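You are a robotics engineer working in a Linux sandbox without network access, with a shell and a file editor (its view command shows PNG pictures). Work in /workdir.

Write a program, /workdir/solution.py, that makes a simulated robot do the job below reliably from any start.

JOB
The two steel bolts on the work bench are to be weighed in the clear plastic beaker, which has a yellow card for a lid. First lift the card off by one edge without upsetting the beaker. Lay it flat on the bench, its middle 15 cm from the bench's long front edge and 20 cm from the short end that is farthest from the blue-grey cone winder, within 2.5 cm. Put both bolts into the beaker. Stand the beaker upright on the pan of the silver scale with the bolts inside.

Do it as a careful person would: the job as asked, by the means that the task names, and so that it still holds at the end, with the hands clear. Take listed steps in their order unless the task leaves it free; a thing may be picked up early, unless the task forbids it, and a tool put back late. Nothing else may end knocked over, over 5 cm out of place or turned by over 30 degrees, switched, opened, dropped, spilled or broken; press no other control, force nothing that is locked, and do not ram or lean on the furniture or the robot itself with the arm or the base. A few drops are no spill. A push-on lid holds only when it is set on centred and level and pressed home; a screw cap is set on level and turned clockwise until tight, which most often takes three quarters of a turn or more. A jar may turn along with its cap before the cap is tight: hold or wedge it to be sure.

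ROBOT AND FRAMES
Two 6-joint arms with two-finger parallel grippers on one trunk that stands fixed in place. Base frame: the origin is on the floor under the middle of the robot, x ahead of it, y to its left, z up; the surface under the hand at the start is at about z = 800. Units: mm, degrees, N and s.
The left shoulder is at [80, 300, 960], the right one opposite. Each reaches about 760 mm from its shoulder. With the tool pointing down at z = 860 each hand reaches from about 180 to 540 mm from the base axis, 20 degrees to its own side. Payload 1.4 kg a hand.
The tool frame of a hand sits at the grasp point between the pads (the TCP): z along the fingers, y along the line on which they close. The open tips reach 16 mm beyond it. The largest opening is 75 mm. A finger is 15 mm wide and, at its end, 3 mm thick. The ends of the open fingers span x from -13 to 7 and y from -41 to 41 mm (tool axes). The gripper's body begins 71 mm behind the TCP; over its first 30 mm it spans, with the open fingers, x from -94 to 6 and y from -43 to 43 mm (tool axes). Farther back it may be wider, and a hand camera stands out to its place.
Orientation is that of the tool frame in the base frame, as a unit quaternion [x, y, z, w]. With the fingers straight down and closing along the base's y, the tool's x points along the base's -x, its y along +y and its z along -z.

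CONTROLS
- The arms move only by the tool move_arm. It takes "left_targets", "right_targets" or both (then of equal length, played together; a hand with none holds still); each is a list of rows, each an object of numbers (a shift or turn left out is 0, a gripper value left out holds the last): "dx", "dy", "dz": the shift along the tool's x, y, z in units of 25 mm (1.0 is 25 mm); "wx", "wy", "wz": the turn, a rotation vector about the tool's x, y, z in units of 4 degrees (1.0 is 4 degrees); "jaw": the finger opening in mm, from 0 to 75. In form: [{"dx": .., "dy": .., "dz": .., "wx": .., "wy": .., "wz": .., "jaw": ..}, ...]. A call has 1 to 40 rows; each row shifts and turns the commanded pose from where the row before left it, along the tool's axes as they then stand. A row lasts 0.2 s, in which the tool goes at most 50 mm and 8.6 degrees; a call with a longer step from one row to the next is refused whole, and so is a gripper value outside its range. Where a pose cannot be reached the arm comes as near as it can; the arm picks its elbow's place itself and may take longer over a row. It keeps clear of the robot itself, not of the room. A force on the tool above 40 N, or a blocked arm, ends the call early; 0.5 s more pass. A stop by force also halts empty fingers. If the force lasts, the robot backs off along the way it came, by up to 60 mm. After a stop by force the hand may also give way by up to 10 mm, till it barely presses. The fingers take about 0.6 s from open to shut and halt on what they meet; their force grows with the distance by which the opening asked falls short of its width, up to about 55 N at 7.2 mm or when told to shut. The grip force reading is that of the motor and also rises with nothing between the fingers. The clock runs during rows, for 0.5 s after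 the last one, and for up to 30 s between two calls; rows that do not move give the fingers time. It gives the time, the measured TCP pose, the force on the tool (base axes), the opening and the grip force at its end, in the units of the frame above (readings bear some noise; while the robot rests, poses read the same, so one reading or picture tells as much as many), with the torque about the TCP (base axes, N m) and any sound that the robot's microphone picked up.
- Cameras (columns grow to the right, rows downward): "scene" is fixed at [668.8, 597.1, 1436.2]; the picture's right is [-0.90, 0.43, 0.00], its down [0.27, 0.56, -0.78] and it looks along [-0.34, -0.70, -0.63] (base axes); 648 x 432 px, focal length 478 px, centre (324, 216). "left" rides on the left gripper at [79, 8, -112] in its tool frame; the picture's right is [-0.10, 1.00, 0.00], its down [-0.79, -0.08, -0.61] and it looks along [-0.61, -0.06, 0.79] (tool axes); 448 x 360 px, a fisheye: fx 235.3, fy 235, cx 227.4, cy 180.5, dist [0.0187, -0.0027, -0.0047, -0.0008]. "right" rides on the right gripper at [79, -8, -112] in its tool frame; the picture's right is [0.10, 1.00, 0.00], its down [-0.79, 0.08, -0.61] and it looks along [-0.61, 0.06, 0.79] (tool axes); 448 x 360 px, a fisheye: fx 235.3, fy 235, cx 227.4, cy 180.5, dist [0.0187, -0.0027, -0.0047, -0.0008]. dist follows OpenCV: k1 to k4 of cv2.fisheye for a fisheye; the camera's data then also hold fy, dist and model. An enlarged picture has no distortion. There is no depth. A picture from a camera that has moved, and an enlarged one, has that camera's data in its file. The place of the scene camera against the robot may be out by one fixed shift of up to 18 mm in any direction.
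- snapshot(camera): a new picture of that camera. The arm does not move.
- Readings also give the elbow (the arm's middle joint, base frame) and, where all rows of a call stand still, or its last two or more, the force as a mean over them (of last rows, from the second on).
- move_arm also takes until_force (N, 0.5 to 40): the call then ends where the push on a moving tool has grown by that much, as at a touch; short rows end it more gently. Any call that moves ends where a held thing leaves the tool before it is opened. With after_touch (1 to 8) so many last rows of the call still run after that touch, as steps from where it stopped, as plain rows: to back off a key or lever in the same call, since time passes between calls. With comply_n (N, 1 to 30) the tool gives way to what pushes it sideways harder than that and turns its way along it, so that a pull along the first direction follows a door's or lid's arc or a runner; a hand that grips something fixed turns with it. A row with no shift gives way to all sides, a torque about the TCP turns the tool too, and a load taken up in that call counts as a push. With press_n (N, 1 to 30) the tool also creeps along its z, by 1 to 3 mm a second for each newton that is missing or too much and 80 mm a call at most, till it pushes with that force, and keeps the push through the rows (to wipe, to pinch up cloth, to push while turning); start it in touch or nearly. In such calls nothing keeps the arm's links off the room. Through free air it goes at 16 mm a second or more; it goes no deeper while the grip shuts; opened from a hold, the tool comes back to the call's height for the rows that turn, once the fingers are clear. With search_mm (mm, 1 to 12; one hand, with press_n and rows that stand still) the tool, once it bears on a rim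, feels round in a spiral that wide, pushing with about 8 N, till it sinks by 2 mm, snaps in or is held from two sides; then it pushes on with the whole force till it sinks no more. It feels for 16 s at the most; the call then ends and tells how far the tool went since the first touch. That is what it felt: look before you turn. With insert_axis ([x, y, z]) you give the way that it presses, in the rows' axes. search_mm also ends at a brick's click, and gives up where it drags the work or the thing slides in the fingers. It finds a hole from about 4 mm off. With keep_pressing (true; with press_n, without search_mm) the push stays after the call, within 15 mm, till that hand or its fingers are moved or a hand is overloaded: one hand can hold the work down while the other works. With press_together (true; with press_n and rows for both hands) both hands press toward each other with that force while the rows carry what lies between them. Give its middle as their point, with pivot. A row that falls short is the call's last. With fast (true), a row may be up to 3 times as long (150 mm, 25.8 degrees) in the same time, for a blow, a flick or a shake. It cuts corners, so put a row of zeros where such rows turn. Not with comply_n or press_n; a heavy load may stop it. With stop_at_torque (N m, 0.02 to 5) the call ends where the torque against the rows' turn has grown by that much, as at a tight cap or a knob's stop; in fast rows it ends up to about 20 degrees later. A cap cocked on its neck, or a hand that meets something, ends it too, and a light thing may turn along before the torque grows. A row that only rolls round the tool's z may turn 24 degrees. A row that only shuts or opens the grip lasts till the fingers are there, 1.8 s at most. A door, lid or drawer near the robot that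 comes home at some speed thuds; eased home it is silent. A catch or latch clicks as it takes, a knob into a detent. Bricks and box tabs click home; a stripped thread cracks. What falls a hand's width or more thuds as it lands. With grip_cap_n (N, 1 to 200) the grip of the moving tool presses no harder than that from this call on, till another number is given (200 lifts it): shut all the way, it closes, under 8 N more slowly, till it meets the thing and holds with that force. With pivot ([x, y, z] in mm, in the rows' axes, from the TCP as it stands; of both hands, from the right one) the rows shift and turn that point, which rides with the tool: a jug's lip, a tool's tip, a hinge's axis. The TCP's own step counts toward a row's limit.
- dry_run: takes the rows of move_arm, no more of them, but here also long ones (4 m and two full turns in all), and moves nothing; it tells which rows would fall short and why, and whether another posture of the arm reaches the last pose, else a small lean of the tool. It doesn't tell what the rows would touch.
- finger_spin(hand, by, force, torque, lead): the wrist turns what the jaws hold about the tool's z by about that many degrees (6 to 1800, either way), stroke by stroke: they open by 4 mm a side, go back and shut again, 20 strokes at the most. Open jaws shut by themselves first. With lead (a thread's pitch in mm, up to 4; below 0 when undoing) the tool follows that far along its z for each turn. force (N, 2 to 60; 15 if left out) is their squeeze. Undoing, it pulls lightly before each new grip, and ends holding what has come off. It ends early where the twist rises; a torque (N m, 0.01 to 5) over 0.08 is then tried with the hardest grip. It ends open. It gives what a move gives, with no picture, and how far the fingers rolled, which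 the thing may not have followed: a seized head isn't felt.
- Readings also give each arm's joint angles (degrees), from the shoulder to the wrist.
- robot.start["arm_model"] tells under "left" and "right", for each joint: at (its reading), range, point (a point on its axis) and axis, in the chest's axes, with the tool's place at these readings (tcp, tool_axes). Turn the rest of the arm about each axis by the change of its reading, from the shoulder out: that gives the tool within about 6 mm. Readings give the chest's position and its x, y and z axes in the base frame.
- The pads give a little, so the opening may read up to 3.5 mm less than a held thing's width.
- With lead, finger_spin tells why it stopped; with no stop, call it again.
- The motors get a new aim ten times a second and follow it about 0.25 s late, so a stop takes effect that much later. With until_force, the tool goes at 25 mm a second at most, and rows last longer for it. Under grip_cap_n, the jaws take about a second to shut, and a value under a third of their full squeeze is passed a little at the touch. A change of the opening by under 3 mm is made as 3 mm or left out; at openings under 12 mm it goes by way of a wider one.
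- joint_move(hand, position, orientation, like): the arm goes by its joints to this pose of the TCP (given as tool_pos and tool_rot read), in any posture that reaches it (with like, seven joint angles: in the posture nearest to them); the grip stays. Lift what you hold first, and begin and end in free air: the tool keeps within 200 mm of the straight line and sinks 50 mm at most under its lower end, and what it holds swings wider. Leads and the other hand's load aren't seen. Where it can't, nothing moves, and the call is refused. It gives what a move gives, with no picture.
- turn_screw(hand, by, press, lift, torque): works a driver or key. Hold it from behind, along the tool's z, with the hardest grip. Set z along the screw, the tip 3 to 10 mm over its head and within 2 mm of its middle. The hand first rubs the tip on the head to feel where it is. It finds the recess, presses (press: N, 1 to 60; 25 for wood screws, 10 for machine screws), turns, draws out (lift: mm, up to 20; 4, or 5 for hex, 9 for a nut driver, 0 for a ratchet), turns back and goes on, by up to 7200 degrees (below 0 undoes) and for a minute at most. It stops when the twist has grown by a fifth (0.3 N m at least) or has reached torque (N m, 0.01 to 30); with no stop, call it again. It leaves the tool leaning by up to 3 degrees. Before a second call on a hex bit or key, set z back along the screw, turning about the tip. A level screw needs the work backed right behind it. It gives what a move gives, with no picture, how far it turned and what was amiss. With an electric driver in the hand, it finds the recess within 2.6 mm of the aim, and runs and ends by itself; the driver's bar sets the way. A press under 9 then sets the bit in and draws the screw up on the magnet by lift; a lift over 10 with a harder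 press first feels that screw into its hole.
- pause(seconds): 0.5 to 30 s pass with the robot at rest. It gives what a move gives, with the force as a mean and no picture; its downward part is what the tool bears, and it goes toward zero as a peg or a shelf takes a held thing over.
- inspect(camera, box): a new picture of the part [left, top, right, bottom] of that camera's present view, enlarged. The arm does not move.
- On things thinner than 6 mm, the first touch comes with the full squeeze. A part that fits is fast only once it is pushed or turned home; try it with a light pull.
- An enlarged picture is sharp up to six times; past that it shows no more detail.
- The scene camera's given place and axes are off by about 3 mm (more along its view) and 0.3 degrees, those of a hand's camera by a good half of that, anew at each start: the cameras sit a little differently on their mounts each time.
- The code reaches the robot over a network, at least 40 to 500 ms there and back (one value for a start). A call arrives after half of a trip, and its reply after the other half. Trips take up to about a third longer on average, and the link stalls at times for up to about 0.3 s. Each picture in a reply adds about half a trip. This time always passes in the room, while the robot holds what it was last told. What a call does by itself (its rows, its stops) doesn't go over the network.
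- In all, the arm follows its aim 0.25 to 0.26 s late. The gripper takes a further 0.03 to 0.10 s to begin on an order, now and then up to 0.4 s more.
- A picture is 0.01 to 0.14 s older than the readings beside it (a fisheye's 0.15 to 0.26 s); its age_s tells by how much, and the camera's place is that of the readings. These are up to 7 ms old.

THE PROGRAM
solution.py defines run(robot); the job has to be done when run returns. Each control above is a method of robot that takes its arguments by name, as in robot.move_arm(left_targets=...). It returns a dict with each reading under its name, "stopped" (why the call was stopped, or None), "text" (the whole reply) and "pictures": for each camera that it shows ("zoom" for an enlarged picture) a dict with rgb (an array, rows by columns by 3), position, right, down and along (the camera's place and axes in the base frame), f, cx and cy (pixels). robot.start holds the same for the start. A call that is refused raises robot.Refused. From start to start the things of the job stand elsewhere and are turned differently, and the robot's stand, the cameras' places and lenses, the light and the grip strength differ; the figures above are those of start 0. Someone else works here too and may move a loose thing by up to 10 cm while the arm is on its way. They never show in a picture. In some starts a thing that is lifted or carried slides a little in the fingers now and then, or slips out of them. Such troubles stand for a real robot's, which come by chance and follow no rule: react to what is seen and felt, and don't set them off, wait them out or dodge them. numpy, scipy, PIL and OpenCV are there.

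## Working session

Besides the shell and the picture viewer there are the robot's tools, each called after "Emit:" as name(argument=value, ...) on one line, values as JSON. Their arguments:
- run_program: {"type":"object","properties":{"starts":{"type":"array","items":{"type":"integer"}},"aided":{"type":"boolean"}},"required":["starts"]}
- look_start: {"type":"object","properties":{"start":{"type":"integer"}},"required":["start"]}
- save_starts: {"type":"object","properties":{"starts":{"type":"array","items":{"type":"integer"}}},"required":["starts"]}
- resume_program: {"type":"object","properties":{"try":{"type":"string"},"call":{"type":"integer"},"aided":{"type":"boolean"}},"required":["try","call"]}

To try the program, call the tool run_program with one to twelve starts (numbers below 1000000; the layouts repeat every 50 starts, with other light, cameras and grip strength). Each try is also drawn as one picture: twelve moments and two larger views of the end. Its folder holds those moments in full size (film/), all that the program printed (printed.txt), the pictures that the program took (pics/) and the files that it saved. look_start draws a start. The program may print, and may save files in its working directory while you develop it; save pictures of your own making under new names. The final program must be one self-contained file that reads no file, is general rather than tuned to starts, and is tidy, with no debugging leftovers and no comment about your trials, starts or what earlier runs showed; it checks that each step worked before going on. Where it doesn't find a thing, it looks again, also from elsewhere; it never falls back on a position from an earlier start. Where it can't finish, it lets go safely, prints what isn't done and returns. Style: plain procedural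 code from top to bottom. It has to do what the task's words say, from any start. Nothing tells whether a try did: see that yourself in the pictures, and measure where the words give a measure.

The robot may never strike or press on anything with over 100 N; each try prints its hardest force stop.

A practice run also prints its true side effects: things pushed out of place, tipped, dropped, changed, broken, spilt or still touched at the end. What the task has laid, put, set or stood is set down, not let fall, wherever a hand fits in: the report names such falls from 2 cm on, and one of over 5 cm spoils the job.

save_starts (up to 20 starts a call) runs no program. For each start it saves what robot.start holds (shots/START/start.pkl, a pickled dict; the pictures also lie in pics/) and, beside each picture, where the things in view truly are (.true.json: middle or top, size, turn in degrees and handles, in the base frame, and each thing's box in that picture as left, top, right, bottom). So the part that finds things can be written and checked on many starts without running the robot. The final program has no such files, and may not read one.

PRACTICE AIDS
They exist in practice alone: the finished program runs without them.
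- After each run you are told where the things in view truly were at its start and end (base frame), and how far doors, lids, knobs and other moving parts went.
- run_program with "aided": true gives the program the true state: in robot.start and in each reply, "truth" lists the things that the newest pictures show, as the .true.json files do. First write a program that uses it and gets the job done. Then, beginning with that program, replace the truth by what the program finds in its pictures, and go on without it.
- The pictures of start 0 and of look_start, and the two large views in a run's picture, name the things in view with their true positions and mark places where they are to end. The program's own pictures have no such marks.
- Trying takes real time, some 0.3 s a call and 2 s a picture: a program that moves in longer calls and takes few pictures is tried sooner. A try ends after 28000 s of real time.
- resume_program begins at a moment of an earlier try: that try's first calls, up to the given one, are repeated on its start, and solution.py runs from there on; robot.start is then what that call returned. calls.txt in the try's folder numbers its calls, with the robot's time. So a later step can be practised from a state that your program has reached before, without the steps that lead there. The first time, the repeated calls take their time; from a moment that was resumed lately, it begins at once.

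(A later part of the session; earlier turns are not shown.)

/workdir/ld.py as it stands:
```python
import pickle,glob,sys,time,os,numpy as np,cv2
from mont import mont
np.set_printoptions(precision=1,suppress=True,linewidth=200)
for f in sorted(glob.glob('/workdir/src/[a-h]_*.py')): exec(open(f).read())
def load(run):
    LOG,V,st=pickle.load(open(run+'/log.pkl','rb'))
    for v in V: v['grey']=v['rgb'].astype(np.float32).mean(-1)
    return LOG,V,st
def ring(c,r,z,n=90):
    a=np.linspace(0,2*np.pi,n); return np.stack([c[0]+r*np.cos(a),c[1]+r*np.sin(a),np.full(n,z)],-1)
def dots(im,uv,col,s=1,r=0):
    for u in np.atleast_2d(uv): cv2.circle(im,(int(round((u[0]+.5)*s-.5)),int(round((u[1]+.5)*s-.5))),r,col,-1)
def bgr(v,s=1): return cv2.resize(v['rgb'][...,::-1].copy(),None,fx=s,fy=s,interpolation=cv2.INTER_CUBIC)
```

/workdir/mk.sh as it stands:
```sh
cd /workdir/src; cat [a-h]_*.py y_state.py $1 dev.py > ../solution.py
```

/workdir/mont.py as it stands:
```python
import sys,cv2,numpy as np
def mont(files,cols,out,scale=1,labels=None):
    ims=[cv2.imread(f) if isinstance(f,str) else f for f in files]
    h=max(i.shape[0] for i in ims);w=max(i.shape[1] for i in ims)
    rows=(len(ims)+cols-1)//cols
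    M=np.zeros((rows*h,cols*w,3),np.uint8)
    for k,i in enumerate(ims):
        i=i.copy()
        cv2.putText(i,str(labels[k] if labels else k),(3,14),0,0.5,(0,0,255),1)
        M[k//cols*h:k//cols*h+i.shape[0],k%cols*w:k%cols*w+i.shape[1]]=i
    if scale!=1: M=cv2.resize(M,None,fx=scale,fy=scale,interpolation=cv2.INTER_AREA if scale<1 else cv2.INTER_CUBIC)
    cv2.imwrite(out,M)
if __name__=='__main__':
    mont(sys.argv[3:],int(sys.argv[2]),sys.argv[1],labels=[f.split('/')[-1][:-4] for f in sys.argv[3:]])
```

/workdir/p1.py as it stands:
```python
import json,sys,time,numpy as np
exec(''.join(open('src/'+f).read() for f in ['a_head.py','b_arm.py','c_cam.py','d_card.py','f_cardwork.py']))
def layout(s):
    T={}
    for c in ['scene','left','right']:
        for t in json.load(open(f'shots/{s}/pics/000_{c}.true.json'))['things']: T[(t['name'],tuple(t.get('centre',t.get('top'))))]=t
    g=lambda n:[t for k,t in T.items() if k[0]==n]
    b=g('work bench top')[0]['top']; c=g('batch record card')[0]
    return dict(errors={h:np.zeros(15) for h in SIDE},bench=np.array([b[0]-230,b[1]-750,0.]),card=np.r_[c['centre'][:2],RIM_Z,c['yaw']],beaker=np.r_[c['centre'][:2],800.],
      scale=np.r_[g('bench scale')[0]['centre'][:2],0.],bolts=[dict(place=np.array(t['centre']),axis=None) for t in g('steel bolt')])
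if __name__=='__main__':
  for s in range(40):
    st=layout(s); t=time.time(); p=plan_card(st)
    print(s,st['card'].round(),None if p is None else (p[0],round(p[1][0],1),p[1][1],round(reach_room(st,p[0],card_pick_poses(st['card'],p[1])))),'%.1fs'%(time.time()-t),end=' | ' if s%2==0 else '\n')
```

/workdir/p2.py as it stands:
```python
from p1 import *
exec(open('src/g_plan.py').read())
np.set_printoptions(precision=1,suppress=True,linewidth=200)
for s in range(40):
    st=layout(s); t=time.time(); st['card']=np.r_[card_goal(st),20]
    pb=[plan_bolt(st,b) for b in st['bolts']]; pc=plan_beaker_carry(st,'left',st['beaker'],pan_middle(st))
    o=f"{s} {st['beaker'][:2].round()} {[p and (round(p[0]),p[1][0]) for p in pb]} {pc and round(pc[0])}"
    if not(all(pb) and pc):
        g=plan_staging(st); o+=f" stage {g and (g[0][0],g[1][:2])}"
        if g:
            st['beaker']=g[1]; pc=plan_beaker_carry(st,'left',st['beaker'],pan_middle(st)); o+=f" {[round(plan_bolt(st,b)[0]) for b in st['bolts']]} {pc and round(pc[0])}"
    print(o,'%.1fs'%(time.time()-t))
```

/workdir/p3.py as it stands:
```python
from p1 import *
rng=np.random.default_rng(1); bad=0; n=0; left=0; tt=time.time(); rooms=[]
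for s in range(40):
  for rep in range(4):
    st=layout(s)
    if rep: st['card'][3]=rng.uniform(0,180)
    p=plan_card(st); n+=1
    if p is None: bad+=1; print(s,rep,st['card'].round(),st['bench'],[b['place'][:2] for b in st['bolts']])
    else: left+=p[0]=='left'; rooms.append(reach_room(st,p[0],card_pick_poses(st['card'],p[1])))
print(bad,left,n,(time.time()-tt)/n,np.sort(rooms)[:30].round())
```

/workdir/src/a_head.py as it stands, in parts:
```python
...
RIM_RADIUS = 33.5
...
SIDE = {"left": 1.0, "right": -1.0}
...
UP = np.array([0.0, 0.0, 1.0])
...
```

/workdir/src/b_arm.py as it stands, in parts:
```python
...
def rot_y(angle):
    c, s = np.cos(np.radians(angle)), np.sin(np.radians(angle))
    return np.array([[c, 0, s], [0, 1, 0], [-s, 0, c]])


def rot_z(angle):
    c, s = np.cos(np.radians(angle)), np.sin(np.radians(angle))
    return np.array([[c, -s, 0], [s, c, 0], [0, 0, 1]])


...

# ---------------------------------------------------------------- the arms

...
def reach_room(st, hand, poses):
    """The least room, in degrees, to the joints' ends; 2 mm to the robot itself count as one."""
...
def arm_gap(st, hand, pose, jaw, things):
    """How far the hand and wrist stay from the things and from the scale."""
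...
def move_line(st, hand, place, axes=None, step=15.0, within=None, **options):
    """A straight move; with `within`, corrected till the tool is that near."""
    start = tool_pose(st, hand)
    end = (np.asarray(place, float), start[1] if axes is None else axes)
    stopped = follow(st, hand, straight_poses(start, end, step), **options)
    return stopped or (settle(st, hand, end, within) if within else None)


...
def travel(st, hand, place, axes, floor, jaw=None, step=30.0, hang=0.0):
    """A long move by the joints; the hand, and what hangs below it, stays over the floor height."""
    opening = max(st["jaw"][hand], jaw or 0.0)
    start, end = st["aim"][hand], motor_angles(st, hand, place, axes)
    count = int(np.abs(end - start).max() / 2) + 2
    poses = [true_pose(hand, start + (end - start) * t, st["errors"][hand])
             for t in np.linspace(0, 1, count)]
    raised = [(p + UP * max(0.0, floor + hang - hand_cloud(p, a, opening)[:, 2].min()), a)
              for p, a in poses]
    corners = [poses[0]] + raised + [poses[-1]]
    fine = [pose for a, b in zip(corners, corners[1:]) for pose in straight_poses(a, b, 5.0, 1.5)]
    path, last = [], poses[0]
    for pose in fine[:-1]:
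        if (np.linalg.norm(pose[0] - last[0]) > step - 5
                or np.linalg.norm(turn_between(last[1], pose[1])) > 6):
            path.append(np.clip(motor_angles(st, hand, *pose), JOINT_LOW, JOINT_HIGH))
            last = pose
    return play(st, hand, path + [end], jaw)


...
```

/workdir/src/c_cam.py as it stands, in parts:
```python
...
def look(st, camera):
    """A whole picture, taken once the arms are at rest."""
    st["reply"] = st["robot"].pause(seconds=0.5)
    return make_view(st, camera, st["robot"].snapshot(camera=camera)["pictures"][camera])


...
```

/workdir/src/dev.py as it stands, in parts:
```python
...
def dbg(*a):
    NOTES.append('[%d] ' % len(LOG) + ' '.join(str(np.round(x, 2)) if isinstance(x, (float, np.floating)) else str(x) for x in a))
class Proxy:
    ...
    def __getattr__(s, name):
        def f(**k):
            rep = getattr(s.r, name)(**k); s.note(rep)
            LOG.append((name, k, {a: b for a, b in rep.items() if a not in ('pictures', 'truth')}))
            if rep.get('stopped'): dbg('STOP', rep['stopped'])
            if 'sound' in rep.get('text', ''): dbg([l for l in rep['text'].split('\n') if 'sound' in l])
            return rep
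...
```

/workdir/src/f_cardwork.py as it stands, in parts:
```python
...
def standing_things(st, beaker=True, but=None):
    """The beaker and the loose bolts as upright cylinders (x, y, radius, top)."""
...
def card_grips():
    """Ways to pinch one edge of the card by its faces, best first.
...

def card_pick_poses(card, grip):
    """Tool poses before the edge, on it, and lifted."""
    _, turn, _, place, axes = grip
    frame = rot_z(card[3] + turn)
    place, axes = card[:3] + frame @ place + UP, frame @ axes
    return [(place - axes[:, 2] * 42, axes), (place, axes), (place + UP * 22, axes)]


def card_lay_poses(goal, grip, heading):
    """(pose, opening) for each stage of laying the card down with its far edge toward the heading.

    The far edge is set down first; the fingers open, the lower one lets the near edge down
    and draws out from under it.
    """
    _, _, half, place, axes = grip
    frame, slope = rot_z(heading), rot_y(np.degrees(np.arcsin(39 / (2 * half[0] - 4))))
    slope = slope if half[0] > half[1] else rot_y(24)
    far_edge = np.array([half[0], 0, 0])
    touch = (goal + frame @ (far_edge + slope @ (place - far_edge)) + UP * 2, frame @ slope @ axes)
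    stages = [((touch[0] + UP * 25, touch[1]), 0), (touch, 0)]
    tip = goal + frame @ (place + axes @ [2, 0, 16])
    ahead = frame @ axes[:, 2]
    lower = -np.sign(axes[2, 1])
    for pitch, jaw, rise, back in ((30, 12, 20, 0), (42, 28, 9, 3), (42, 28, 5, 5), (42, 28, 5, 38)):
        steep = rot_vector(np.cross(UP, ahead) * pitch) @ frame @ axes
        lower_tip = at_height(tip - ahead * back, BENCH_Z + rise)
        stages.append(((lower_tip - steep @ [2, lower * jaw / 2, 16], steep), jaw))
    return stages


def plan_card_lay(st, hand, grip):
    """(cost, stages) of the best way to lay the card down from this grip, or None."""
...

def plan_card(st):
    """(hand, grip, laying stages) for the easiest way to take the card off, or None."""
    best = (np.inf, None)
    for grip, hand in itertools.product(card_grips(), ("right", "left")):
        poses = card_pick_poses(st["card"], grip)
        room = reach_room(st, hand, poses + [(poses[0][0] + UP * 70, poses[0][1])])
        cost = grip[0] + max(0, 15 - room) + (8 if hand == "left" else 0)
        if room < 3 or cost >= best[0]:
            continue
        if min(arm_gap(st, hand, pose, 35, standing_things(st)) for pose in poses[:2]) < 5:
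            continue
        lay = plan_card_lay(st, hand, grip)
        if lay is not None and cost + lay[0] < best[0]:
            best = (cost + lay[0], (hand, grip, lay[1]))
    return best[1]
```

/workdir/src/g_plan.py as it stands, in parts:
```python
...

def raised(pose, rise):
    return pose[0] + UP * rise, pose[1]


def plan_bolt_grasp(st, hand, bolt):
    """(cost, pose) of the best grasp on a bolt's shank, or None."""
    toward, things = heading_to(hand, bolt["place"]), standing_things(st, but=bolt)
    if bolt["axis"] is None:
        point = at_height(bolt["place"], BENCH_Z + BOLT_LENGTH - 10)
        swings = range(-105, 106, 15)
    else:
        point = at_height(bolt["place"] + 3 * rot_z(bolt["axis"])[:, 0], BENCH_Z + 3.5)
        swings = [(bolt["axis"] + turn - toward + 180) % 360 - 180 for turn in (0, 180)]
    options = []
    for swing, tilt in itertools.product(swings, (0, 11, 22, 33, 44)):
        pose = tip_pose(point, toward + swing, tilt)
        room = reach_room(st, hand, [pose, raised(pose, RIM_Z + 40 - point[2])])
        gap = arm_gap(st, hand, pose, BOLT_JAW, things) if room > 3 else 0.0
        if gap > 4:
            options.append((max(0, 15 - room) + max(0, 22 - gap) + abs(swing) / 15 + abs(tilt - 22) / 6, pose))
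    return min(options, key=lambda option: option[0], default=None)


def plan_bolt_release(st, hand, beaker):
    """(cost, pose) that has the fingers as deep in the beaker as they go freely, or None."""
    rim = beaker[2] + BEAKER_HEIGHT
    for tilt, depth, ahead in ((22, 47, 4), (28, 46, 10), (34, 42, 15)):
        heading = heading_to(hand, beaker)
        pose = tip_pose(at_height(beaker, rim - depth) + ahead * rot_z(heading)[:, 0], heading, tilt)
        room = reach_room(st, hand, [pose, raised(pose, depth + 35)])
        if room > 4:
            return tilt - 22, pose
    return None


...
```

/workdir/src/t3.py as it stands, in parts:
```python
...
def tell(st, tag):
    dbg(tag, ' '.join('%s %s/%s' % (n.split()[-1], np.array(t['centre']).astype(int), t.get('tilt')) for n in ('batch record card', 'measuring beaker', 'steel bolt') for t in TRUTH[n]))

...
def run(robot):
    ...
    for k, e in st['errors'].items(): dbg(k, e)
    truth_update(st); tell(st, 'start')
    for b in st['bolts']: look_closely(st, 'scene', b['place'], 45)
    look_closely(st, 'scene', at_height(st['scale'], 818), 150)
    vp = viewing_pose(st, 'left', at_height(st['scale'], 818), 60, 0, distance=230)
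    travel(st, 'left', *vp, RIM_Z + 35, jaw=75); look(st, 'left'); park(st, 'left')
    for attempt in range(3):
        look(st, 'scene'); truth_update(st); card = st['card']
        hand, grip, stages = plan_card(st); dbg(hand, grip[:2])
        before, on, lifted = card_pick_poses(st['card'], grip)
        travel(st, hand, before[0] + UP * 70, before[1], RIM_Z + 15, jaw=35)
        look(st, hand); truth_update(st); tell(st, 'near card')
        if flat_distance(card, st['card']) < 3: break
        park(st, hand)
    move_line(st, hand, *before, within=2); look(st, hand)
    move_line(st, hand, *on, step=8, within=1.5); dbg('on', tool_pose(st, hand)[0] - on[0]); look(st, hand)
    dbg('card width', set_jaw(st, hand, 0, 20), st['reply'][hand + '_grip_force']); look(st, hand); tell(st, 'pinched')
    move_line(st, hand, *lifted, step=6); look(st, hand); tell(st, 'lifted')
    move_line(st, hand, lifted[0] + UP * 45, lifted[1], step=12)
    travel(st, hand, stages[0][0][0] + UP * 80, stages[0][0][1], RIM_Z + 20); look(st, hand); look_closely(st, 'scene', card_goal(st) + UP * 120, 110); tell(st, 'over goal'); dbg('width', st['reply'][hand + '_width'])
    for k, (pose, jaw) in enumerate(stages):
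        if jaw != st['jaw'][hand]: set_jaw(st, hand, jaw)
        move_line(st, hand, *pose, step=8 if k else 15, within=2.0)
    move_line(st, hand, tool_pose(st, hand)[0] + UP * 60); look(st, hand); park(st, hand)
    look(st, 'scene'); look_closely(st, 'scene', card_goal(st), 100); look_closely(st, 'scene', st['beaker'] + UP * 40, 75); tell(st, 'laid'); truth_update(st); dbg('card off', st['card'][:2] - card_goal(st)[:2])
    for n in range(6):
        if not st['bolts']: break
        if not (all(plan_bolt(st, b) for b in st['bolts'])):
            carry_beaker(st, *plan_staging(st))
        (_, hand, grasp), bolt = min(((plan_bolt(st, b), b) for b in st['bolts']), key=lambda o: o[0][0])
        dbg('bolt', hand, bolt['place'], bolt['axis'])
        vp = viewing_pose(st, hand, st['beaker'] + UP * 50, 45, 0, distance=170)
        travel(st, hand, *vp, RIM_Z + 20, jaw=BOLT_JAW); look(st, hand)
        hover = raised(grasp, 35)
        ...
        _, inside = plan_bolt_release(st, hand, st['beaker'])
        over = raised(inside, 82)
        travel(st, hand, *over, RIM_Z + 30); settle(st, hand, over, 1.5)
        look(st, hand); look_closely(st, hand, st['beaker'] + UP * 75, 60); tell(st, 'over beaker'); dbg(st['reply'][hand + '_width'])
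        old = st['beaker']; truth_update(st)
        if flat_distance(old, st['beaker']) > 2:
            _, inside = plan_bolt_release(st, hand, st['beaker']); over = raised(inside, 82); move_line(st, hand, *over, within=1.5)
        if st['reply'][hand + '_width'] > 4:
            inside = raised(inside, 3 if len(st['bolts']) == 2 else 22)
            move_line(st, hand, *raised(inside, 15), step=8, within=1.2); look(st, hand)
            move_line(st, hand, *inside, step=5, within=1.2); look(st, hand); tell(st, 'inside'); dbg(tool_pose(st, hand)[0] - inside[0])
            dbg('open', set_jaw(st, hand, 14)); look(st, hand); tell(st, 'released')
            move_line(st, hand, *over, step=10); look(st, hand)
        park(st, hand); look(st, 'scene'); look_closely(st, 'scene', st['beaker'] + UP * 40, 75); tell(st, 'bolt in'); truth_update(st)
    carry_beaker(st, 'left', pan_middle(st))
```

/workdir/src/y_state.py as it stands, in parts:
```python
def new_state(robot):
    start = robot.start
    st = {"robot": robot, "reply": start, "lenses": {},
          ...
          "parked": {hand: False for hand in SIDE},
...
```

```bash
cd /workdir; python3 - <<'EOF'
s=open('src/f_cardwork.py').read()
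old=s[s.index("def card_pick_poses("):s.index("def card_lay_poses(")]
new='''def card_pick_poses(card, grip, pitch):
    """Tool poses before the edge, on it, and lifted, and the opening to come with.

    With a pitch, the shutting fingers raise the near edge while the card rests on the far rim.
    """
    _, turn, half, place, axes = grip
    frame, far_rim = rot_z(card[3] + turn), np.array([RIM_RADIUS, 0, 0])
    ahead = frame @ axes[:, 2]
    place = card[:3] + frame @ (far_rim + rot_y(pitch) @ (place - far_rim))
    axes = frame @ rot_y(pitch) @ axes
    jaw = max(35.0, 2 * (half[0] + RIM_RADIUS) * np.sin(np.radians(pitch)) + 20)
    return [(place - ahead * 42, axes), (place, axes), (place + UP * 22, axes)], jaw


'''
s=s.replace(old,new)
old=s[s.index("def plan_card(st)"):]
new='''def plan_card(st):
    """(hand, picking poses, opening, laying stages) for the easiest way to take the card off."""
    best, lays = (np.inf, None), {}
    for pitch, (number, grip), hand in itertools.product((0, 8, 15), enumerate(card_grips()), SIDE):
        cost = grip[0] + 0.6 * pitch + (10 if hand == "left" else 0)
        if cost >= best[0] or (pitch and grip[1] % 180):
            continue
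        poses, jaw = card_pick_poses(st["card"], grip, pitch)
        room = reach_room(st, hand, poses + [raised(poses[0], 70)])
        cost += 2 * max(0, 12 - room)
        if room < 3 or cost >= best[0]:
            continue
        if min(arm_gap(st, hand, pose, jaw, standing_things(st)) for pose in poses[:2]) < 5:
            continue
        if (number, hand) not in lays:
            lays[number, hand] = plan_card_lay(st, hand, grip)
        lay = lays[number, hand]
        if lay is not None and cost + lay[0] < best[0]:
            best = (cost + lay[0], (hand, poses, jaw, lay[1]))
    return best[1]


'''
s=s.replace(old,new); open('src/f_cardwork.py','w').write(s)
s=open('src/g_plan.py').read()
old=s[s.index("def raised("):s.index("def plan_bolt_grasp")]
s=s.replace(old,''); open('src/g_plan.py','w').write(s)
s=open('src/b_arm.py').read()
s=s.replace("# ---------------------------------------------------------------- the arms",old+"# ---------------------------------------------------------------- the arms").replace("    raised = [(p + UP","    lifted = [(p + UP").replace("[poses[0]] + raised +","[poses[0]] + lifted +")
open('src/b_arm.py','w').write(s)
s=open('p3.py').read()
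s=s.replace("rooms.append(reach_room(st,p[0],card_pick_poses(st['card'],p[1])))","rooms.append(reach_room(st,p[0],p[1])); J.append(round(p[2]))").replace("rooms=[]","rooms=[]; J=[]")+"print(np.unique(J,return_counts=True))\n"
open('p3.py','w').write(s)
EOF
python3 p3.py; python3 p2.py | grep -v stage | awk '{print $NF, $0}' | grep -c None;  python3 p2.py | grep stage
```

```text
3 2 [396. -44. 885. 136.] [ 290. -400.    0.] [array([507., -89.]), array([339.,  91.])]
1 10 160 0.5862331002950668 [ 4.  4.  5.  5.  6.  6.  6.  6.  7.  7.  8.  8.  8.  8.  9.  9. 10. 10.
 10. 10. 10. 10. 10. 11. 11. 11. 11. 11. 11. 11.]
(array([35, 47, 70]), array([71, 54, 34]))
0
1 [566.   9.] [None, None] 0 stage ('l', array([395., -75.])) [0, 8] 0 0.8s
2 [609.  15.] [None, None] 0 stage ('l', array([505.,  40.])) [5, 1] 0 0.8s
11 [609.  23.] [None, None] 0 stage ('l', array([345.,  -5.])) [4, 4] 0 0.8s
17 [631.  28.] [None, None] 2 stage ('l', array([450.,  10.])) [2, 2] 0 0.8s
21 [672. -60.] [None, None] 7 stage ('r', array([395.,  20.])) [3, 2] 0 0.8s
22 [640. -61.] [None, None] 5 stage ('r', array([ 360., -100.])) [0, 0] 0 0.8s
23 [662.  -8.] [None, None] 4 stage ('r', array([395.,  75.])) [3, 0] 0 0.8s
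24 [588. -45.] [None, None] 2 stage ('r', array([450.,  -5.])) [2, 6] 0 0.8s
33 [613. -43.] [None, None] 2 stage ('r', array([435.,  25.])) [3, 9] 0 0.7s
36 [607. -16.] [None, None] 2 stage ('r', array([450., -10.])) [0, 0] 0 0.7s
```

```bash
cd /workdir; python3 - <<'EOF'
s=open('src/f_cardwork.py').read()
s=s.replace('''(10 if hand == "left" else 0)
        if cost >= best[0] or (pitch and grip[1] % 180):''','''(10 if hand == "left" else 0)
        cost += 20 if pitch and grip[1] % 180 else 0
        if cost >= best[0]:''').replace("cost += 2 * max(0, 12 - room)","cost += 2 * max(0, 9 - room)")
open('src/f_cardwork.py','w').write(s)
s=open('src/g_plan.py').read()
s=s.replace("((22, 47, 4), (28, 46, 10), (34, 42, 15))","((22, 45, 4), (28, 43, 9), (34, 38, 12))").replace("def plan_bolt_grasp(st, hand, bolt):","def plan_bolt_grasp(st, hand, bolt, best_tilt):").replace("abs(tilt - 22) / 6","abs(tilt - best_tilt) / 6")
s=s.replace("return tilt - 22, pose","return tilt, pose").replace("plan_bolt_grasp(st, hand, bolt)\n        if","plan_bolt_grasp(st, hand, bolt, release[0])\n        if").replace('"""(cost, pose) that has the fingers','"""(tilt, pose) that has the fingers')
open('src/g_plan.py','w').write(s)
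s=open('src/t3.py').read()
s=s.replace("hand, grip, stages = plan_card(st); dbg(hand, grip[:2])\n        before, on, lifted = card_pick_poses(st['card'], grip)","hand, (before, on, lifted), jaw0, stages = plan_card(st); dbg(hand, jaw0)").replace("RIM_Z + 15, jaw=35)","RIM_Z + 15, jaw=jaw0)")
s=s.replace("3 if len(st['bolts']) == 2 else 22","0 if len(st['bolts']) == 2 else 8")
s=s.replace("    move_line(st, hand, *before, within=2); look(st, hand)\n","    move_line(st, hand, *before, within=2); look(st, hand); tell(st, 'before card')\n")
s=s.replace("    for k, (pose, jaw) in enumerate(stages):","    if st['reply'][hand + '_width'] < 0.8: print('card lost'); return\n    for k, (pose, jaw) in enumerate(stages):")
s=s.replace("for n in range(6):","for n in range(4):")
open('src/t3.py','w').write(s)
s=open('src/dev.py').read()
s=s.replace("            if 'sound' in rep","            for l in rep.get('text', '').split('\\n'):\n                if 'leant' in l or 'out of reach' in l or 'slip' in l or 'slid' in l: dbg(l[:150])\n            if 'sound' in rep")
open('src/dev.py','w').write(s)
EOF
sh mk.sh t3.py
```

```text
(no output)
```

Emit:
run_program(starts=[3,4,6,7,8,9,10,11], aided=true)

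```text
start 3: the program ran to its end; ended at 262 s after 227 calls; force stops 0; side effects: none; picture: runs/012_start3/film.png
truly, at the start (base frame, mm): batch record card middle [396.0, -44.0, 886.0], turned 97.0 degrees; work bench top top [520.0, 350.0, 800.0], turned -90.0 degrees; steel bolt middle [507.0, -89.0, 813.0], turned -105.0 degrees; measuring beaker middle [396.0, -44.0, 843.0], turned 97.0 degrees; steel bolt middle [339.0, 91.0, 813.0], turned -65.0 degrees; bench scale pan top [508.0, 200.0, 818.0], turned -90.0 degrees; bench scale middle [490.0, 200.0, 809.0], turned -90.0 degrees; bench scale tare button middle [404.0, 145.0, 819.0], slid to -0.0 (shut 0.0, open 2.0); quilt swatch middle [660.0, 210.0, 808.0]; thickness gauge needle middle [676.0, 397.0, 935.0], turned to 298.8 degrees (shut -5.0, open 305.0); gauge plunger middle [710.0, 400.0, 983.0], slid to 49.8 (shut 0.0, open 50.0); nearly empty cone middle [660.0, 590.0, 884.0], turned 50.0 degrees
truly, at the end (base frame, mm): batch record card middle [447.0, -192.0, 801.0], turned 45.0 degrees; work bench top top [520.0, 350.0, 800.0], turned -90.0 degrees; steel bolt middle [509.0, 201.0, 835.0], turned -61.0 degrees; measuring beaker middle [509.0, 200.0, 861.0], turned 129.0 degrees; steel bolt middle [512.0, 200.0, 862.0], turned -41.0 degrees; bench scale pan top [508.0, 200.0, 818.0], turned -90.0 degrees; bench scale tare button middle [404.0, 145.0, 819.0], slid to -0.0 (shut 0.0, open 2.0); bench scale middle [490.0, 200.0, 809.0], turned -90.0 degrees; thickness gauge needle middle [676.0, 397.0, 935.0], turned to 298.8 degrees (shut -5.0, open 305.0); quilt swatch middle [660.0, 210.0, 808.0]; gauge plunger middle [710.0, 400.0, 983.0], slid to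 49.8 (shut 0.0, open 50.0)
truly, parts that move: bench scale tare button slides from 0 (shut) to 2 (open) mm: -0 at the start, -0 to -0 on the way, -0 at the end; thickness gauge needle turns from -5 (shut) to 305 (open) degrees: 298.8 at the start, 298.8 to 298.8 on the way, 298.8 at the end; gauge plunger slides from 0 (shut) to 50 (open) mm: 49.8 at the start, 49.8 to 49.8 on the way, 49.8 at the end; print button slides from 0 (shut) to 5 (open) mm: -0 at the start, -0 to -0 on the way, -0 at the end; printer lid turns from 0 (shut) to 105 (open) degrees: -0 at the start, -0 to -0 on the way, -0 at the end

start 4: the program ran to its end; ended at 293 s after 256 calls; force stops 0; side effects: none; picture: runs/012_start4/film.png
truly, at the start (base frame, mm): batch record card middle [429.0, -51.0, 886.0], turned 111.0 degrees; work bench top top [520.0, 350.0, 800.0], turned -90.0 degrees; steel bolt middle [348.0, -1.0, 813.0], turned -6.0 degrees; measuring beaker middle [429.0, -51.0, 843.0], turned 111.0 degrees; steel bolt middle [340.0, 45.0, 813.0], turned -43.0 degrees; bench scale pan top [508.0, 200.0, 818.0], turned -90.0 degrees; bench scale middle [490.0, 200.0, 809.0], turned -90.0 degrees; bench scale tare button middle [404.0, 145.0, 819.0], slid to -0.0 (shut 0.0, open 2.0); quilt swatch middle [660.0, 210.0, 808.0]; thickness gauge needle middle [676.0, 397.0, 935.0], turned to 298.8 degrees (shut -5.0, open 305.0); gauge plunger middle [710.0, 400.0, 983.0], slid to 49.8 (shut 0.0, open 50.0); nearly empty cone middle [660.0, 590.0, 884.0], turned 50.0 degrees
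truly, at the end (base frame, mm): batch record card middle [444.0, -193.0, 801.0], turned 71.0 degrees; work bench top top [520.0, 350.0, 800.0], turned -90.0 degrees; steel bolt middle [513.0, 188.0, 840.0], turned 33.0 degrees; measuring beaker middle [504.0, 199.0, 861.0], turned 143.0 degrees; steel bolt middle [498.0, 210.0, 829.0], turned 39.0 degrees; bench scale pan top [508.0, 200.0, 818.0], turned -90.0 degrees; bench scale tare button middle [404.0, 145.0, 819.0], slid to -0.0 (shut 0.0, open 2.0); bench scale middle [490.0, 200.0, 809.0], turned -90.0 degrees; thickness gauge needle middle [676.0, 397.0, 935.0], turned to 298.8 degrees (shut -5.0, open 305.0); quilt swatch middle [660.0, 210.0, 808.0]; gauge plunger middle [710.0, 400.0, 983.0], slid to 49.8 (shut 0.0, open 50.0)
truly, parts that move: bench scale tare button slides from 0 (shut) to 2 (open) mm: -0 at the start, -0 to -0 on the way, -0 at the end; thickness gauge needle turns from -5 (shut) to 305 (open) degrees: 298.8 at the start, 298.8 to 298.8 on the way, 298.8 at the end; gauge plunger slides from 0 (shut) to 50 (open) mm: 49.8 at the start, 49.8 to 49.8 on the way, 49.8 at the end; print button slides from 0 (shut) to 5 (open) mm: -0 at the start, -0 to -0 on the way, -0 at the end; printer lid turns from 0 (shut) to 105 (open) degrees: -0 at the start, -0 to -0 on the way, -0 at the end

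start 6: the program ran to its end; ended at 258 s after 234 calls; force stops 0; side effects: none; picture: runs/012_start6/film.png
truly, at the start (base frame, mm): batch record card middle [536.0, 61.0, 886.0], turned -3.0 degrees; work bench top top [570.0, 350.0, 800.0], turned -90.0 degrees; steel bolt middle [497.0, -71.0, 813.0], turned 99.0 degrees; measuring beaker middle [536.0, 61.0, 843.0], turned -3.0 degrees; steel bolt middle [415.0, 21.0, 813.0], turned -148.0 degrees; bench scale pan top [558.0, 200.0, 818.0], turned -90.0 degrees; bench scale tare button middle [454.0, 145.0, 819.0], slid to -0.0 (shut 0.0, open 2.0); bench scale middle [540.0, 200.0, 809.0], turned -90.0 degrees; quilt swatch middle [710.0, 210.0, 808.0]; thickness gauge needle middle [726.0, 397.0, 935.0], turned to 298.8 degrees (shut -5.0, open 305.0); gauge plunger middle [760.0, 400.0, 983.0], slid to 49.8 (shut 0.0, open 50.0); nearly empty cone middle [710.0, 590.0, 884.0], turned 50.0 degrees
truly, at the end (base frame, mm): batch record card middle [494.0, -201.0, 801.0], turned -17.0 degrees; work bench top top [570.0, 350.0, 800.0], turned -90.0 degrees; steel bolt middle [550.0, 214.0, 829.0], turned -61.0 degrees; measuring beaker middle [558.0, 200.0, 861.0], turned 13.0 degrees; steel bolt middle [550.0, 190.0, 829.0], turned 19.0 degrees; bench scale pan top [558.0, 200.0, 818.0], turned -90.0 degrees; bench scale tare button middle [454.0, 145.0, 819.0], slid to -0.0 (shut 0.0, open 2.0); bench scale middle [540.0, 200.0, 809.0], turned -90.0 degrees
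truly, parts that move: bench scale tare button slides from 0 (shut) to 2 (open) mm: -0 at the start, -0 to -0 on the way, -0 at the end; thickness gauge needle turns from -5 (shut) to 305 (open) degrees: 298.8 at the start, 298.8 to 298.8 on the way, 298.8 at the end; gauge plunger slides from 0 (shut) to 50 (open) mm: 49.8 at the start, 49.8 to 49.8 on the way, 49.8 at the end; print button slides from 0 (shut) to 5 (open) mm: -0 at the start, -0 to -0 on the way, -0 at the end; printer lid turns from 0 (shut) to 105 (open) degrees: -0 at the start, -0 to -0 on the way, -0 at the end

start 7: the program ran to its end; ended at 307 s after 239 calls; force stops 0; side effects: none; picture: runs/012_start7/film.png
truly, at the start (base frame, mm): batch record card middle [426.0, 92.0, 886.0], turned 100.0 degrees; work bench top top [470.0, 400.0, 800.0], turned -90.0 degrees; steel bolt middle [316.0, -152.0, 813.0], turned 13.0 degrees; measuring beaker middle [426.0, 92.0, 843.0], turned 100.0 degrees; steel bolt middle [272.0, 79.0, 813.0], turned 159.0 degrees; bench scale pan top [458.0, 250.0, 818.0], turned -90.0 degrees; bench scale middle [440.0, 250.0, 809.0], turned -90.0 degrees; bench scale tare button middle [354.0, 195.0, 819.0], slid to -0.0 (shut 0.0, open 2.0); quilt swatch middle [610.0, 260.0, 808.0]; thickness gauge needle middle [626.0, 447.0, 935.0], turned to 298.8 degrees (shut -5.0, open 305.0); gauge plunger middle [660.0, 450.0, 983.0], slid to 49.8 (shut 0.0, open 50.0); nearly empty cone middle [610.0, 640.0, 884.0], turned 50.0 degrees; sponge middle [760.0, 90.0, 816.0]; print button middle [823.0, 198.0, 897.0], slid to -0.0 (shut 0.0, open 5.0)
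truly, at the end (base frame, mm): batch record card middle [396.0, -144.0, 801.0], turned 69.0 degrees; work bench top top [470.0, 400.0, 800.0], turned -90.0 degrees; steel bolt middle [442.0, 256.0, 835.0], turned 51.0 degrees; measuring beaker middle [456.0, 249.0, 861.0], turned 122.0 degrees; steel bolt middle [468.0, 247.0, 829.0], turned -98.0 degrees; bench scale pan top [458.0, 250.0, 818.0], turned -90.0 degrees; bench scale tare button middle [354.0, 195.0, 819.0], slid to -0.0 (shut 0.0, open 2.0); bench scale middle [440.0, 250.0, 809.0], turned -90.0 degrees; thickness gauge needle middle [626.0, 447.0, 935.0], turned to 298.8 degrees (shut -5.0, open 305.0); quilt swatch middle [610.0, 260.0, 808.0]; gauge plunger middle [660.0, 450.0, 983.0], slid to 49.8 (shut 0.0, open 50.0)
truly, parts that move: bench scale tare button slides from 0 (shut) to 2 (open) mm: -0 at the start, -0 to -0 on the way, -0 at the end; thickness gauge needle turns from -5 (shut) to 305 (open) degrees: 298.8 at the start, 298.8 to 298.8 on the way, 298.8 at the end; gauge plunger slides from 0 (shut) to 50 (open) mm: 49.8 at the start, 49.8 to 49.8 on the way, 49.8 at the end; print button slides from 0 (shut) to 5 (open) mm: -0 at the start, -0 to -0 on the way, -0 at the end; printer lid turns from 0 (shut) to 105 (open) degrees: -0 at the start, -0 to -0 on the way, -0 at the end

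start 8: the program ran to its end; ended at 289 s after 239 calls; force stops 0; side effects: none; picture: runs/012_start8/film.png
truly, at the start (base frame, mm): batch record card middle [533.0, 55.0, 886.0], turned -80.0 degrees; work bench top top [570.0, 350.0, 800.0], turned -90.0 degrees; steel bolt middle [354.0, -78.0, 813.0], turned 58.0 degrees; measuring beaker middle [533.0, 55.0, 843.0], turned -80.0 degrees; steel bolt middle [399.0, 98.0, 813.0], turned -146.0 degrees; bench scale pan top [558.0, 200.0, 818.0], turned -90.0 degrees; bench scale tare button middle [454.0, 145.0, 819.0], slid to -0.0 (shut 0.0, open 2.0); bench scale middle [540.0, 200.0, 809.0], turned -90.0 degrees; quilt swatch middle [710.0, 210.0, 808.0]; thickness gauge needle middle [726.0, 397.0, 935.0], turned to 298.8 degrees (shut -5.0, open 305.0); gauge plunger middle [760.0, 400.0, 983.0], slid to 49.8 (shut 0.0, open 50.0); nearly empty cone middle [710.0, 590.0, 884.0], turned 50.0 degrees
truly, at the end (base frame, mm): batch record card middle [495.0, -193.0, 801.0], turned -139.0 degrees; work bench top top [570.0, 350.0, 800.0], turned -90.0 degrees; steel bolt middle [546.0, 203.0, 829.0], turned 73.0 degrees; measuring beaker middle [558.0, 199.0, 861.0], turned -64.0 degrees; steel bolt middle [569.0, 197.0, 835.0], turned -149.0 degrees; bench scale pan top [558.0, 200.0, 818.0], turned -90.0 degrees; bench scale tare button middle [454.0, 145.0, 819.0], slid to -0.0 (shut 0.0, open 2.0); bench scale middle [540.0, 200.0, 809.0], turned -90.0 degrees
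truly, parts that move: bench scale tare button slides from 0 (shut) to 2 (open) mm: -0 at the start, -0 to -0 on the way, -0 at the end; thickness gauge needle turns from -5 (shut) to 305 (open) degrees: 298.8 at the start, 298.8 to 298.8 on the way, 298.8 at the end; gauge plunger slides from 0 (shut) to 50 (open) mm: 49.8 at the start, 49.8 to 49.8 on the way, 49.8 at the end; print button slides from 0 (shut) to 5 (open) mm: -0 at the start, -0 to -0 on the way, -0 at the end; printer lid turns from 0 (shut) to 105 (open) degrees: -0 at the start, -0 to -0 on the way, -0 at the end

start 9: the program ran to its end; ended at 273 s after 245 calls; force stops 0; side effects: none; picture: runs/012_start9/film.png
truly, at the start (base frame, mm): batch record card middle [522.0, -25.0, 886.0], turned -147.0 degrees; work bench top top [570.0, 350.0, 800.0], turned -90.0 degrees; steel bolt middle [377.0, -187.0, 813.0], turned 108.0 degrees; measuring beaker middle [522.0, -25.0, 843.0], turned -147.0 degrees; steel bolt middle [405.0, 114.0, 813.0], turned -44.0 degrees; bench scale pan top [558.0, 200.0, 818.0], turned -90.0 degrees; bench scale tare button middle [454.0, 145.0, 819.0], slid to -0.0 (shut 0.0, open 2.0); bench scale middle [540.0, 200.0, 809.0], turned -90.0 degrees; quilt swatch middle [710.0, 210.0, 808.0]; thickness gauge needle middle [726.0, 397.0, 935.0], turned to 298.8 degrees (shut -5.0, open 305.0); gauge plunger middle [760.0, 400.0, 983.0], slid to 49.8 (shut 0.0, open 50.0); nearly empty cone middle [710.0, 590.0, 884.0], turned 50.0 degrees
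truly, at the end (base frame, mm): batch record card middle [501.0, -197.0, 801.0], turned -153.0 degrees; work bench top top [570.0, 350.0, 800.0], turned -90.0 degrees; steel bolt middle [561.0, 186.0, 829.0], turned 178.0 degrees; measuring beaker middle [559.0, 199.0, 861.0], turned -126.0 degrees; steel bolt middle [567.0, 208.0, 835.0], turned -7.0 degrees; bench scale pan top [558.0, 200.0, 818.0], turned -90.0 degrees; bench scale tare button middle [454.0, 145.0, 819.0], slid to -0.0 (shut 0.0, open 2.0); bench scale middle [540.0, 200.0, 809.0], turned -90.0 degrees
truly, parts that move: bench scale tare button slides from 0 (shut) to 2 (open) mm: -0 at the start, -0 to -0 on the way, -0 at the end; thickness gauge needle turns from -5 (shut) to 305 (open) degrees: 298.8 at the start, 298.8 to 298.8 on the way, 298.8 at the end; gauge plunger slides from 0 (shut) to 50 (open) mm: 49.8 at the start, 49.8 to 49.8 on the way, 49.8 at the end; print button slides from 0 (shut) to 5 (open) mm: -0 at the start, -0 to -0 on the way, -0 at the end; printer lid turns from 0 (shut) to 105 (open) degrees: -0 at the start, -0 to -0 on the way, -0 at the end

start 10: the program ran to its end; ended at 363 s after 238 calls; force stops 0; side effects: none; picture: runs/012_start10/film.png
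truly, at the start (base frame, mm): batch record card middle [544.0, 16.0, 886.0], turned -140.0 degrees; work bench top top [520.0, 350.0, 800.0], turned -90.0 degrees; steel bolt middle [345.0, -52.0, 813.0], turned 127.0 degrees; measuring beaker middle [544.0, 16.0, 843.0], turned -140.0 degrees; steel bolt middle [457.0, -55.0, 813.0], turned -54.0 degrees; bench scale pan top [508.0, 200.0, 818.0], turned -90.0 degrees; bench scale middle [490.0, 200.0, 809.0], turned -90.0 degrees; bench scale tare button middle [404.0, 145.0, 819.0], slid to -0.0 (shut 0.0, open 2.0); quilt swatch middle [660.0, 210.0, 808.0]; thickness gauge needle middle [676.0, 397.0, 935.0], turned to 298.8 degrees (shut -5.0, open 305.0); gauge plunger middle [710.0, 400.0, 983.0], slid to 49.8 (shut 0.0, open 50.0); nearly empty cone middle [660.0, 590.0, 884.0], turned 50.0 degrees
truly, at the end (base frame, mm): batch record card middle [450.0, -197.0, 801.0], turned -136.0 degrees; work bench top top [520.0, 350.0, 800.0], turned -90.0 degrees; steel bolt middle [496.0, 198.0, 829.0], turned 33.0 degrees; measuring beaker middle [508.0, 200.0, 861.0], turned -123.0 degrees; steel bolt middle [520.0, 198.0, 835.0], turned -26.0 degrees; bench scale pan top [508.0, 200.0, 818.0], turned -90.0 degrees; bench scale tare button middle [404.0, 145.0, 819.0], slid to -0.0 (shut 0.0, open 2.0); bench scale middle [490.0, 200.0, 809.0], turned -90.0 degrees; thickness gauge needle middle [676.0, 397.0, 935.0], turned to 298.8 degrees (shut -5.0, open 305.0); quilt swatch middle [660.0, 210.0, 808.0]; gauge plunger middle [710.0, 400.0, 983.0], slid to 49.8 (shut 0.0, open 50.0)
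truly, parts that move: bench scale tare button slides from 0 (shut) to 2 (open) mm: -0 at the start, -0 to -0 on the way, -0 at the end; thickness gauge needle turns from -5 (shut) to 305 (open) degrees: 298.8 at the start, 298.8 to 298.8 on the way, 298.8 at the end; gauge plunger slides from 0 (shut) to 50 (open) mm: 49.8 at the start, 49.8 to 49.8 on the way, 49.8 at the end; print button slides from 0 (shut) to 5 (open) mm: -0 at the start, -0 to -0 on the way, -0 at the end; printer lid turns from 0 (shut) to 105 (open) degrees: -0 at the start, -0 to -0 on the way, -0 at the end

start 11: the program ran to its end; ended at 401 s after 300 calls; force stops 0; side effects: none; picture: runs/012_start11/film.png
truly, at the start (base frame, mm): batch record card middle [609.0, 23.0, 886.0], turned 13.0 degrees; work bench top top [520.0, 350.0, 800.0], turned -90.0 degrees; steel bolt middle [359.0, -99.0, 813.0], turned -110.0 degrees; measuring beaker middle [609.0, 23.0, 843.0], turned 13.0 degrees; steel bolt middle [429.0, 45.0, 813.0], turned -31.0 degrees; bench scale pan top [508.0, 200.0, 818.0], turned -90.0 degrees; bench scale middle [490.0, 200.0, 809.0], turned -90.0 degrees; bench scale tare button middle [404.0, 145.0, 819.0], slid to -0.0 (shut 0.0, open 2.0); quilt swatch middle [660.0, 210.0, 808.0]; thickness gauge needle middle [676.0, 397.0, 935.0], turned to 298.8 degrees (shut -5.0, open 305.0); gauge plunger middle [710.0, 400.0, 983.0], slid to 49.8 (shut 0.0, open 50.0); nearly empty cone middle [660.0, 590.0, 884.0], turned 50.0 degrees
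truly, at the end (base frame, mm): batch record card middle [443.0, -196.0, 801.0], turned 44.0 degrees; work bench top top [520.0, 350.0, 800.0], turned -90.0 degrees; steel bolt middle [490.0, 202.0, 835.0], turned 48.0 degrees; measuring beaker middle [507.0, 200.0, 861.0], turned 32.0 degrees; steel bolt middle [517.0, 209.0, 829.0], turned -125.0 degrees; bench scale pan top [508.0, 200.0, 818.0], turned -90.0 degrees; bench scale tare button middle [404.0, 145.0, 819.0], slid to -0.0 (shut 0.0, open 2.0); bench scale middle [490.0, 200.0, 809.0], turned -90.0 degrees; thickness gauge needle middle [676.0, 397.0, 935.0], turned to 298.8 degrees (shut -5.0, open 305.0); quilt swatch middle [660.0, 210.0, 808.0]
truly, parts that move: bench scale tare button slides from 0 (shut) to 2 (open) mm: -0 at the start, -0 to -0 on the way, -0 at the end; thickness gauge needle turns from -5 (shut) to 305 (open) degrees: 298.8 at the start, 298.8 to 298.8 on the way, 298.8 at the end; gauge plunger slides from 0 (shut) to 50 (open) mm: 49.8 at the start, 49.8 to 49.8 on the way, 49.8 at the end; printer lid turns from 0 (shut) to 105 (open) degrees: -0 at the start, -0 to -0 on the way, -0 at the end; print button slides from 0 (shut) to 5 (open) mm: -0 at the start, -0 to -0 on the way, -0 at the end
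```

```bash
cd /workdir; cat > nt.py <<'EOF'
import sys,re,numpy as np
for run in sys.argv[1:]:
    last=None; out=[]
    for l in open(run+'/notes.txt'):
        m=re.match(r'\[(\d+)\] (.*?) ?card \[(.*?)\]/(\d+) beaker \[(.*?)\]/(\d+)',l)
        if m:
            b=np.array(m[5].split(),float)
            if last is not None and (np.linalg.norm(b-last)>2.5 or int(m[6])>3) and m[2] not in('lifted','over','down'): out.append(f'{m[2]}:{np.linalg.norm(b-last):.0f}/{m[6]}')
            if m[2] in('lifted','over','down') and b[2]>843: out.append(f'{m[2]} z{b[2]:.0f}/{m[6]}')
            if m[2]=='pinched': out.append('pinch z'+m[3].split()[2]+'/'+m[4])
            last=b
        elif re.search('STOP|sound|leant|reach|sli[pd]',l): out.append(l.strip()[:80])
        elif re.match(r'\[\d+\] (left|right) [\d.]+$',l): out.append(l.split(' ',1)[1].strip())
    print(run[-7:],' | '.join(out))
EOF
python3 nt.py runs/012_*; grep -h -A1 "bolt up" runs/012_start{3,4,6,7}/notes.txt | cut -c1-130 | sed 's/card.*beaker[^b]*//' | head -24
```

```text
start10 right 47.0 | pinch z892/8 | released:5/0 | lifted z866/2 | over z875/1 | down z861/0
start11 right 47.0 | pinch z892/7 | lifted z870/1 | over z871/1 | released:4/0 | released:3/0 | lifted z870/1 | over z877/2 | down z861/1
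_start3 right 70.21 | pinch z901/13 | lifted z868/1 | over z876/1 | down z861/1
_start4 right 47.0 | pinch z890/7 | released:3/0 | lifted z868/1 | over z878/0 | down z861/0
_start6 right 35.0 | pinch z887/1 | released:3/0 | lifted z868/1 | over z874/0 | down z861/0
_start7 right 47.0 | pinch z891/6 | lifted z872/1 | over z876/0 | down z861/0
_start8 right 35.0 | pinch z887/1 | lifted z867/1 | over z875/0 | down z861/0
_start9 right 70.21 | pinch z895/14 | released:5/0 | lifted z867/1 | over z875/0 | down z861/0
[104] bolt up bolt [506 -91 914]/1 bolt [339  91 813]/0
[104] [505.6 -91.1 917.1] 7.3
--
[153] bolt up bolt [397 -43 817]/0 bolt [338  92 916]/0
[153] [338.4  92.5 918.1] 7.5
--
[110] bolt up bolt [348  -1 813]/0 bolt [338  46 915]/0
[110] [338.9  47.2 918.1] 7.2
--
[171] bolt up bolt [345   1 916]/1 bolt [429 -35 811]/101
[171] [347.1   2.7 920.2] 7.2
--
[103] bolt up bolt [497 -71 918]/0 bolt [415  21 813]/0
[103] [497.2 -70.8 920.7] 7.5
--
[157] bolt up bolt [526  74 811]/101 bolt [415  21 916]/0
[157] [414.3  22.  918.4] 7.8
--
[106] bolt up bolt [ 315 -153  918]/0 bolt [272  79 813]/0
[106] [ 315.4 -153.4  921.1] 7.1
--
[162] bolt up bolt [422  97 817]/0 bolt [272  80 918]/0
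[162] [271.1  80.1 921.4] 7.4
```

```bash
cd /workdir; python3 - <<'EOF'
from ld import *
LOG,V,st=load('runs/012_start6')
H=[v for v in V[3:] if v['camera']!='scene']
print(len(H),[v['rgb'].shape for v in V if v.get('model')!='fisheye'][:30:6])
sel=H[6:26]
mont([cv2.resize(bgr(v),(400,321),interpolation=cv2.INTER_AREA) for v in sel],5,'v/a.png',labels=[v['call'] for v in sel],scale=0.9)
EOF
```

```text
45 [(432, 648, 3), (432, 648, 3), (432, 648, 3), (432, 648, 3), (432, 648, 3)]
```

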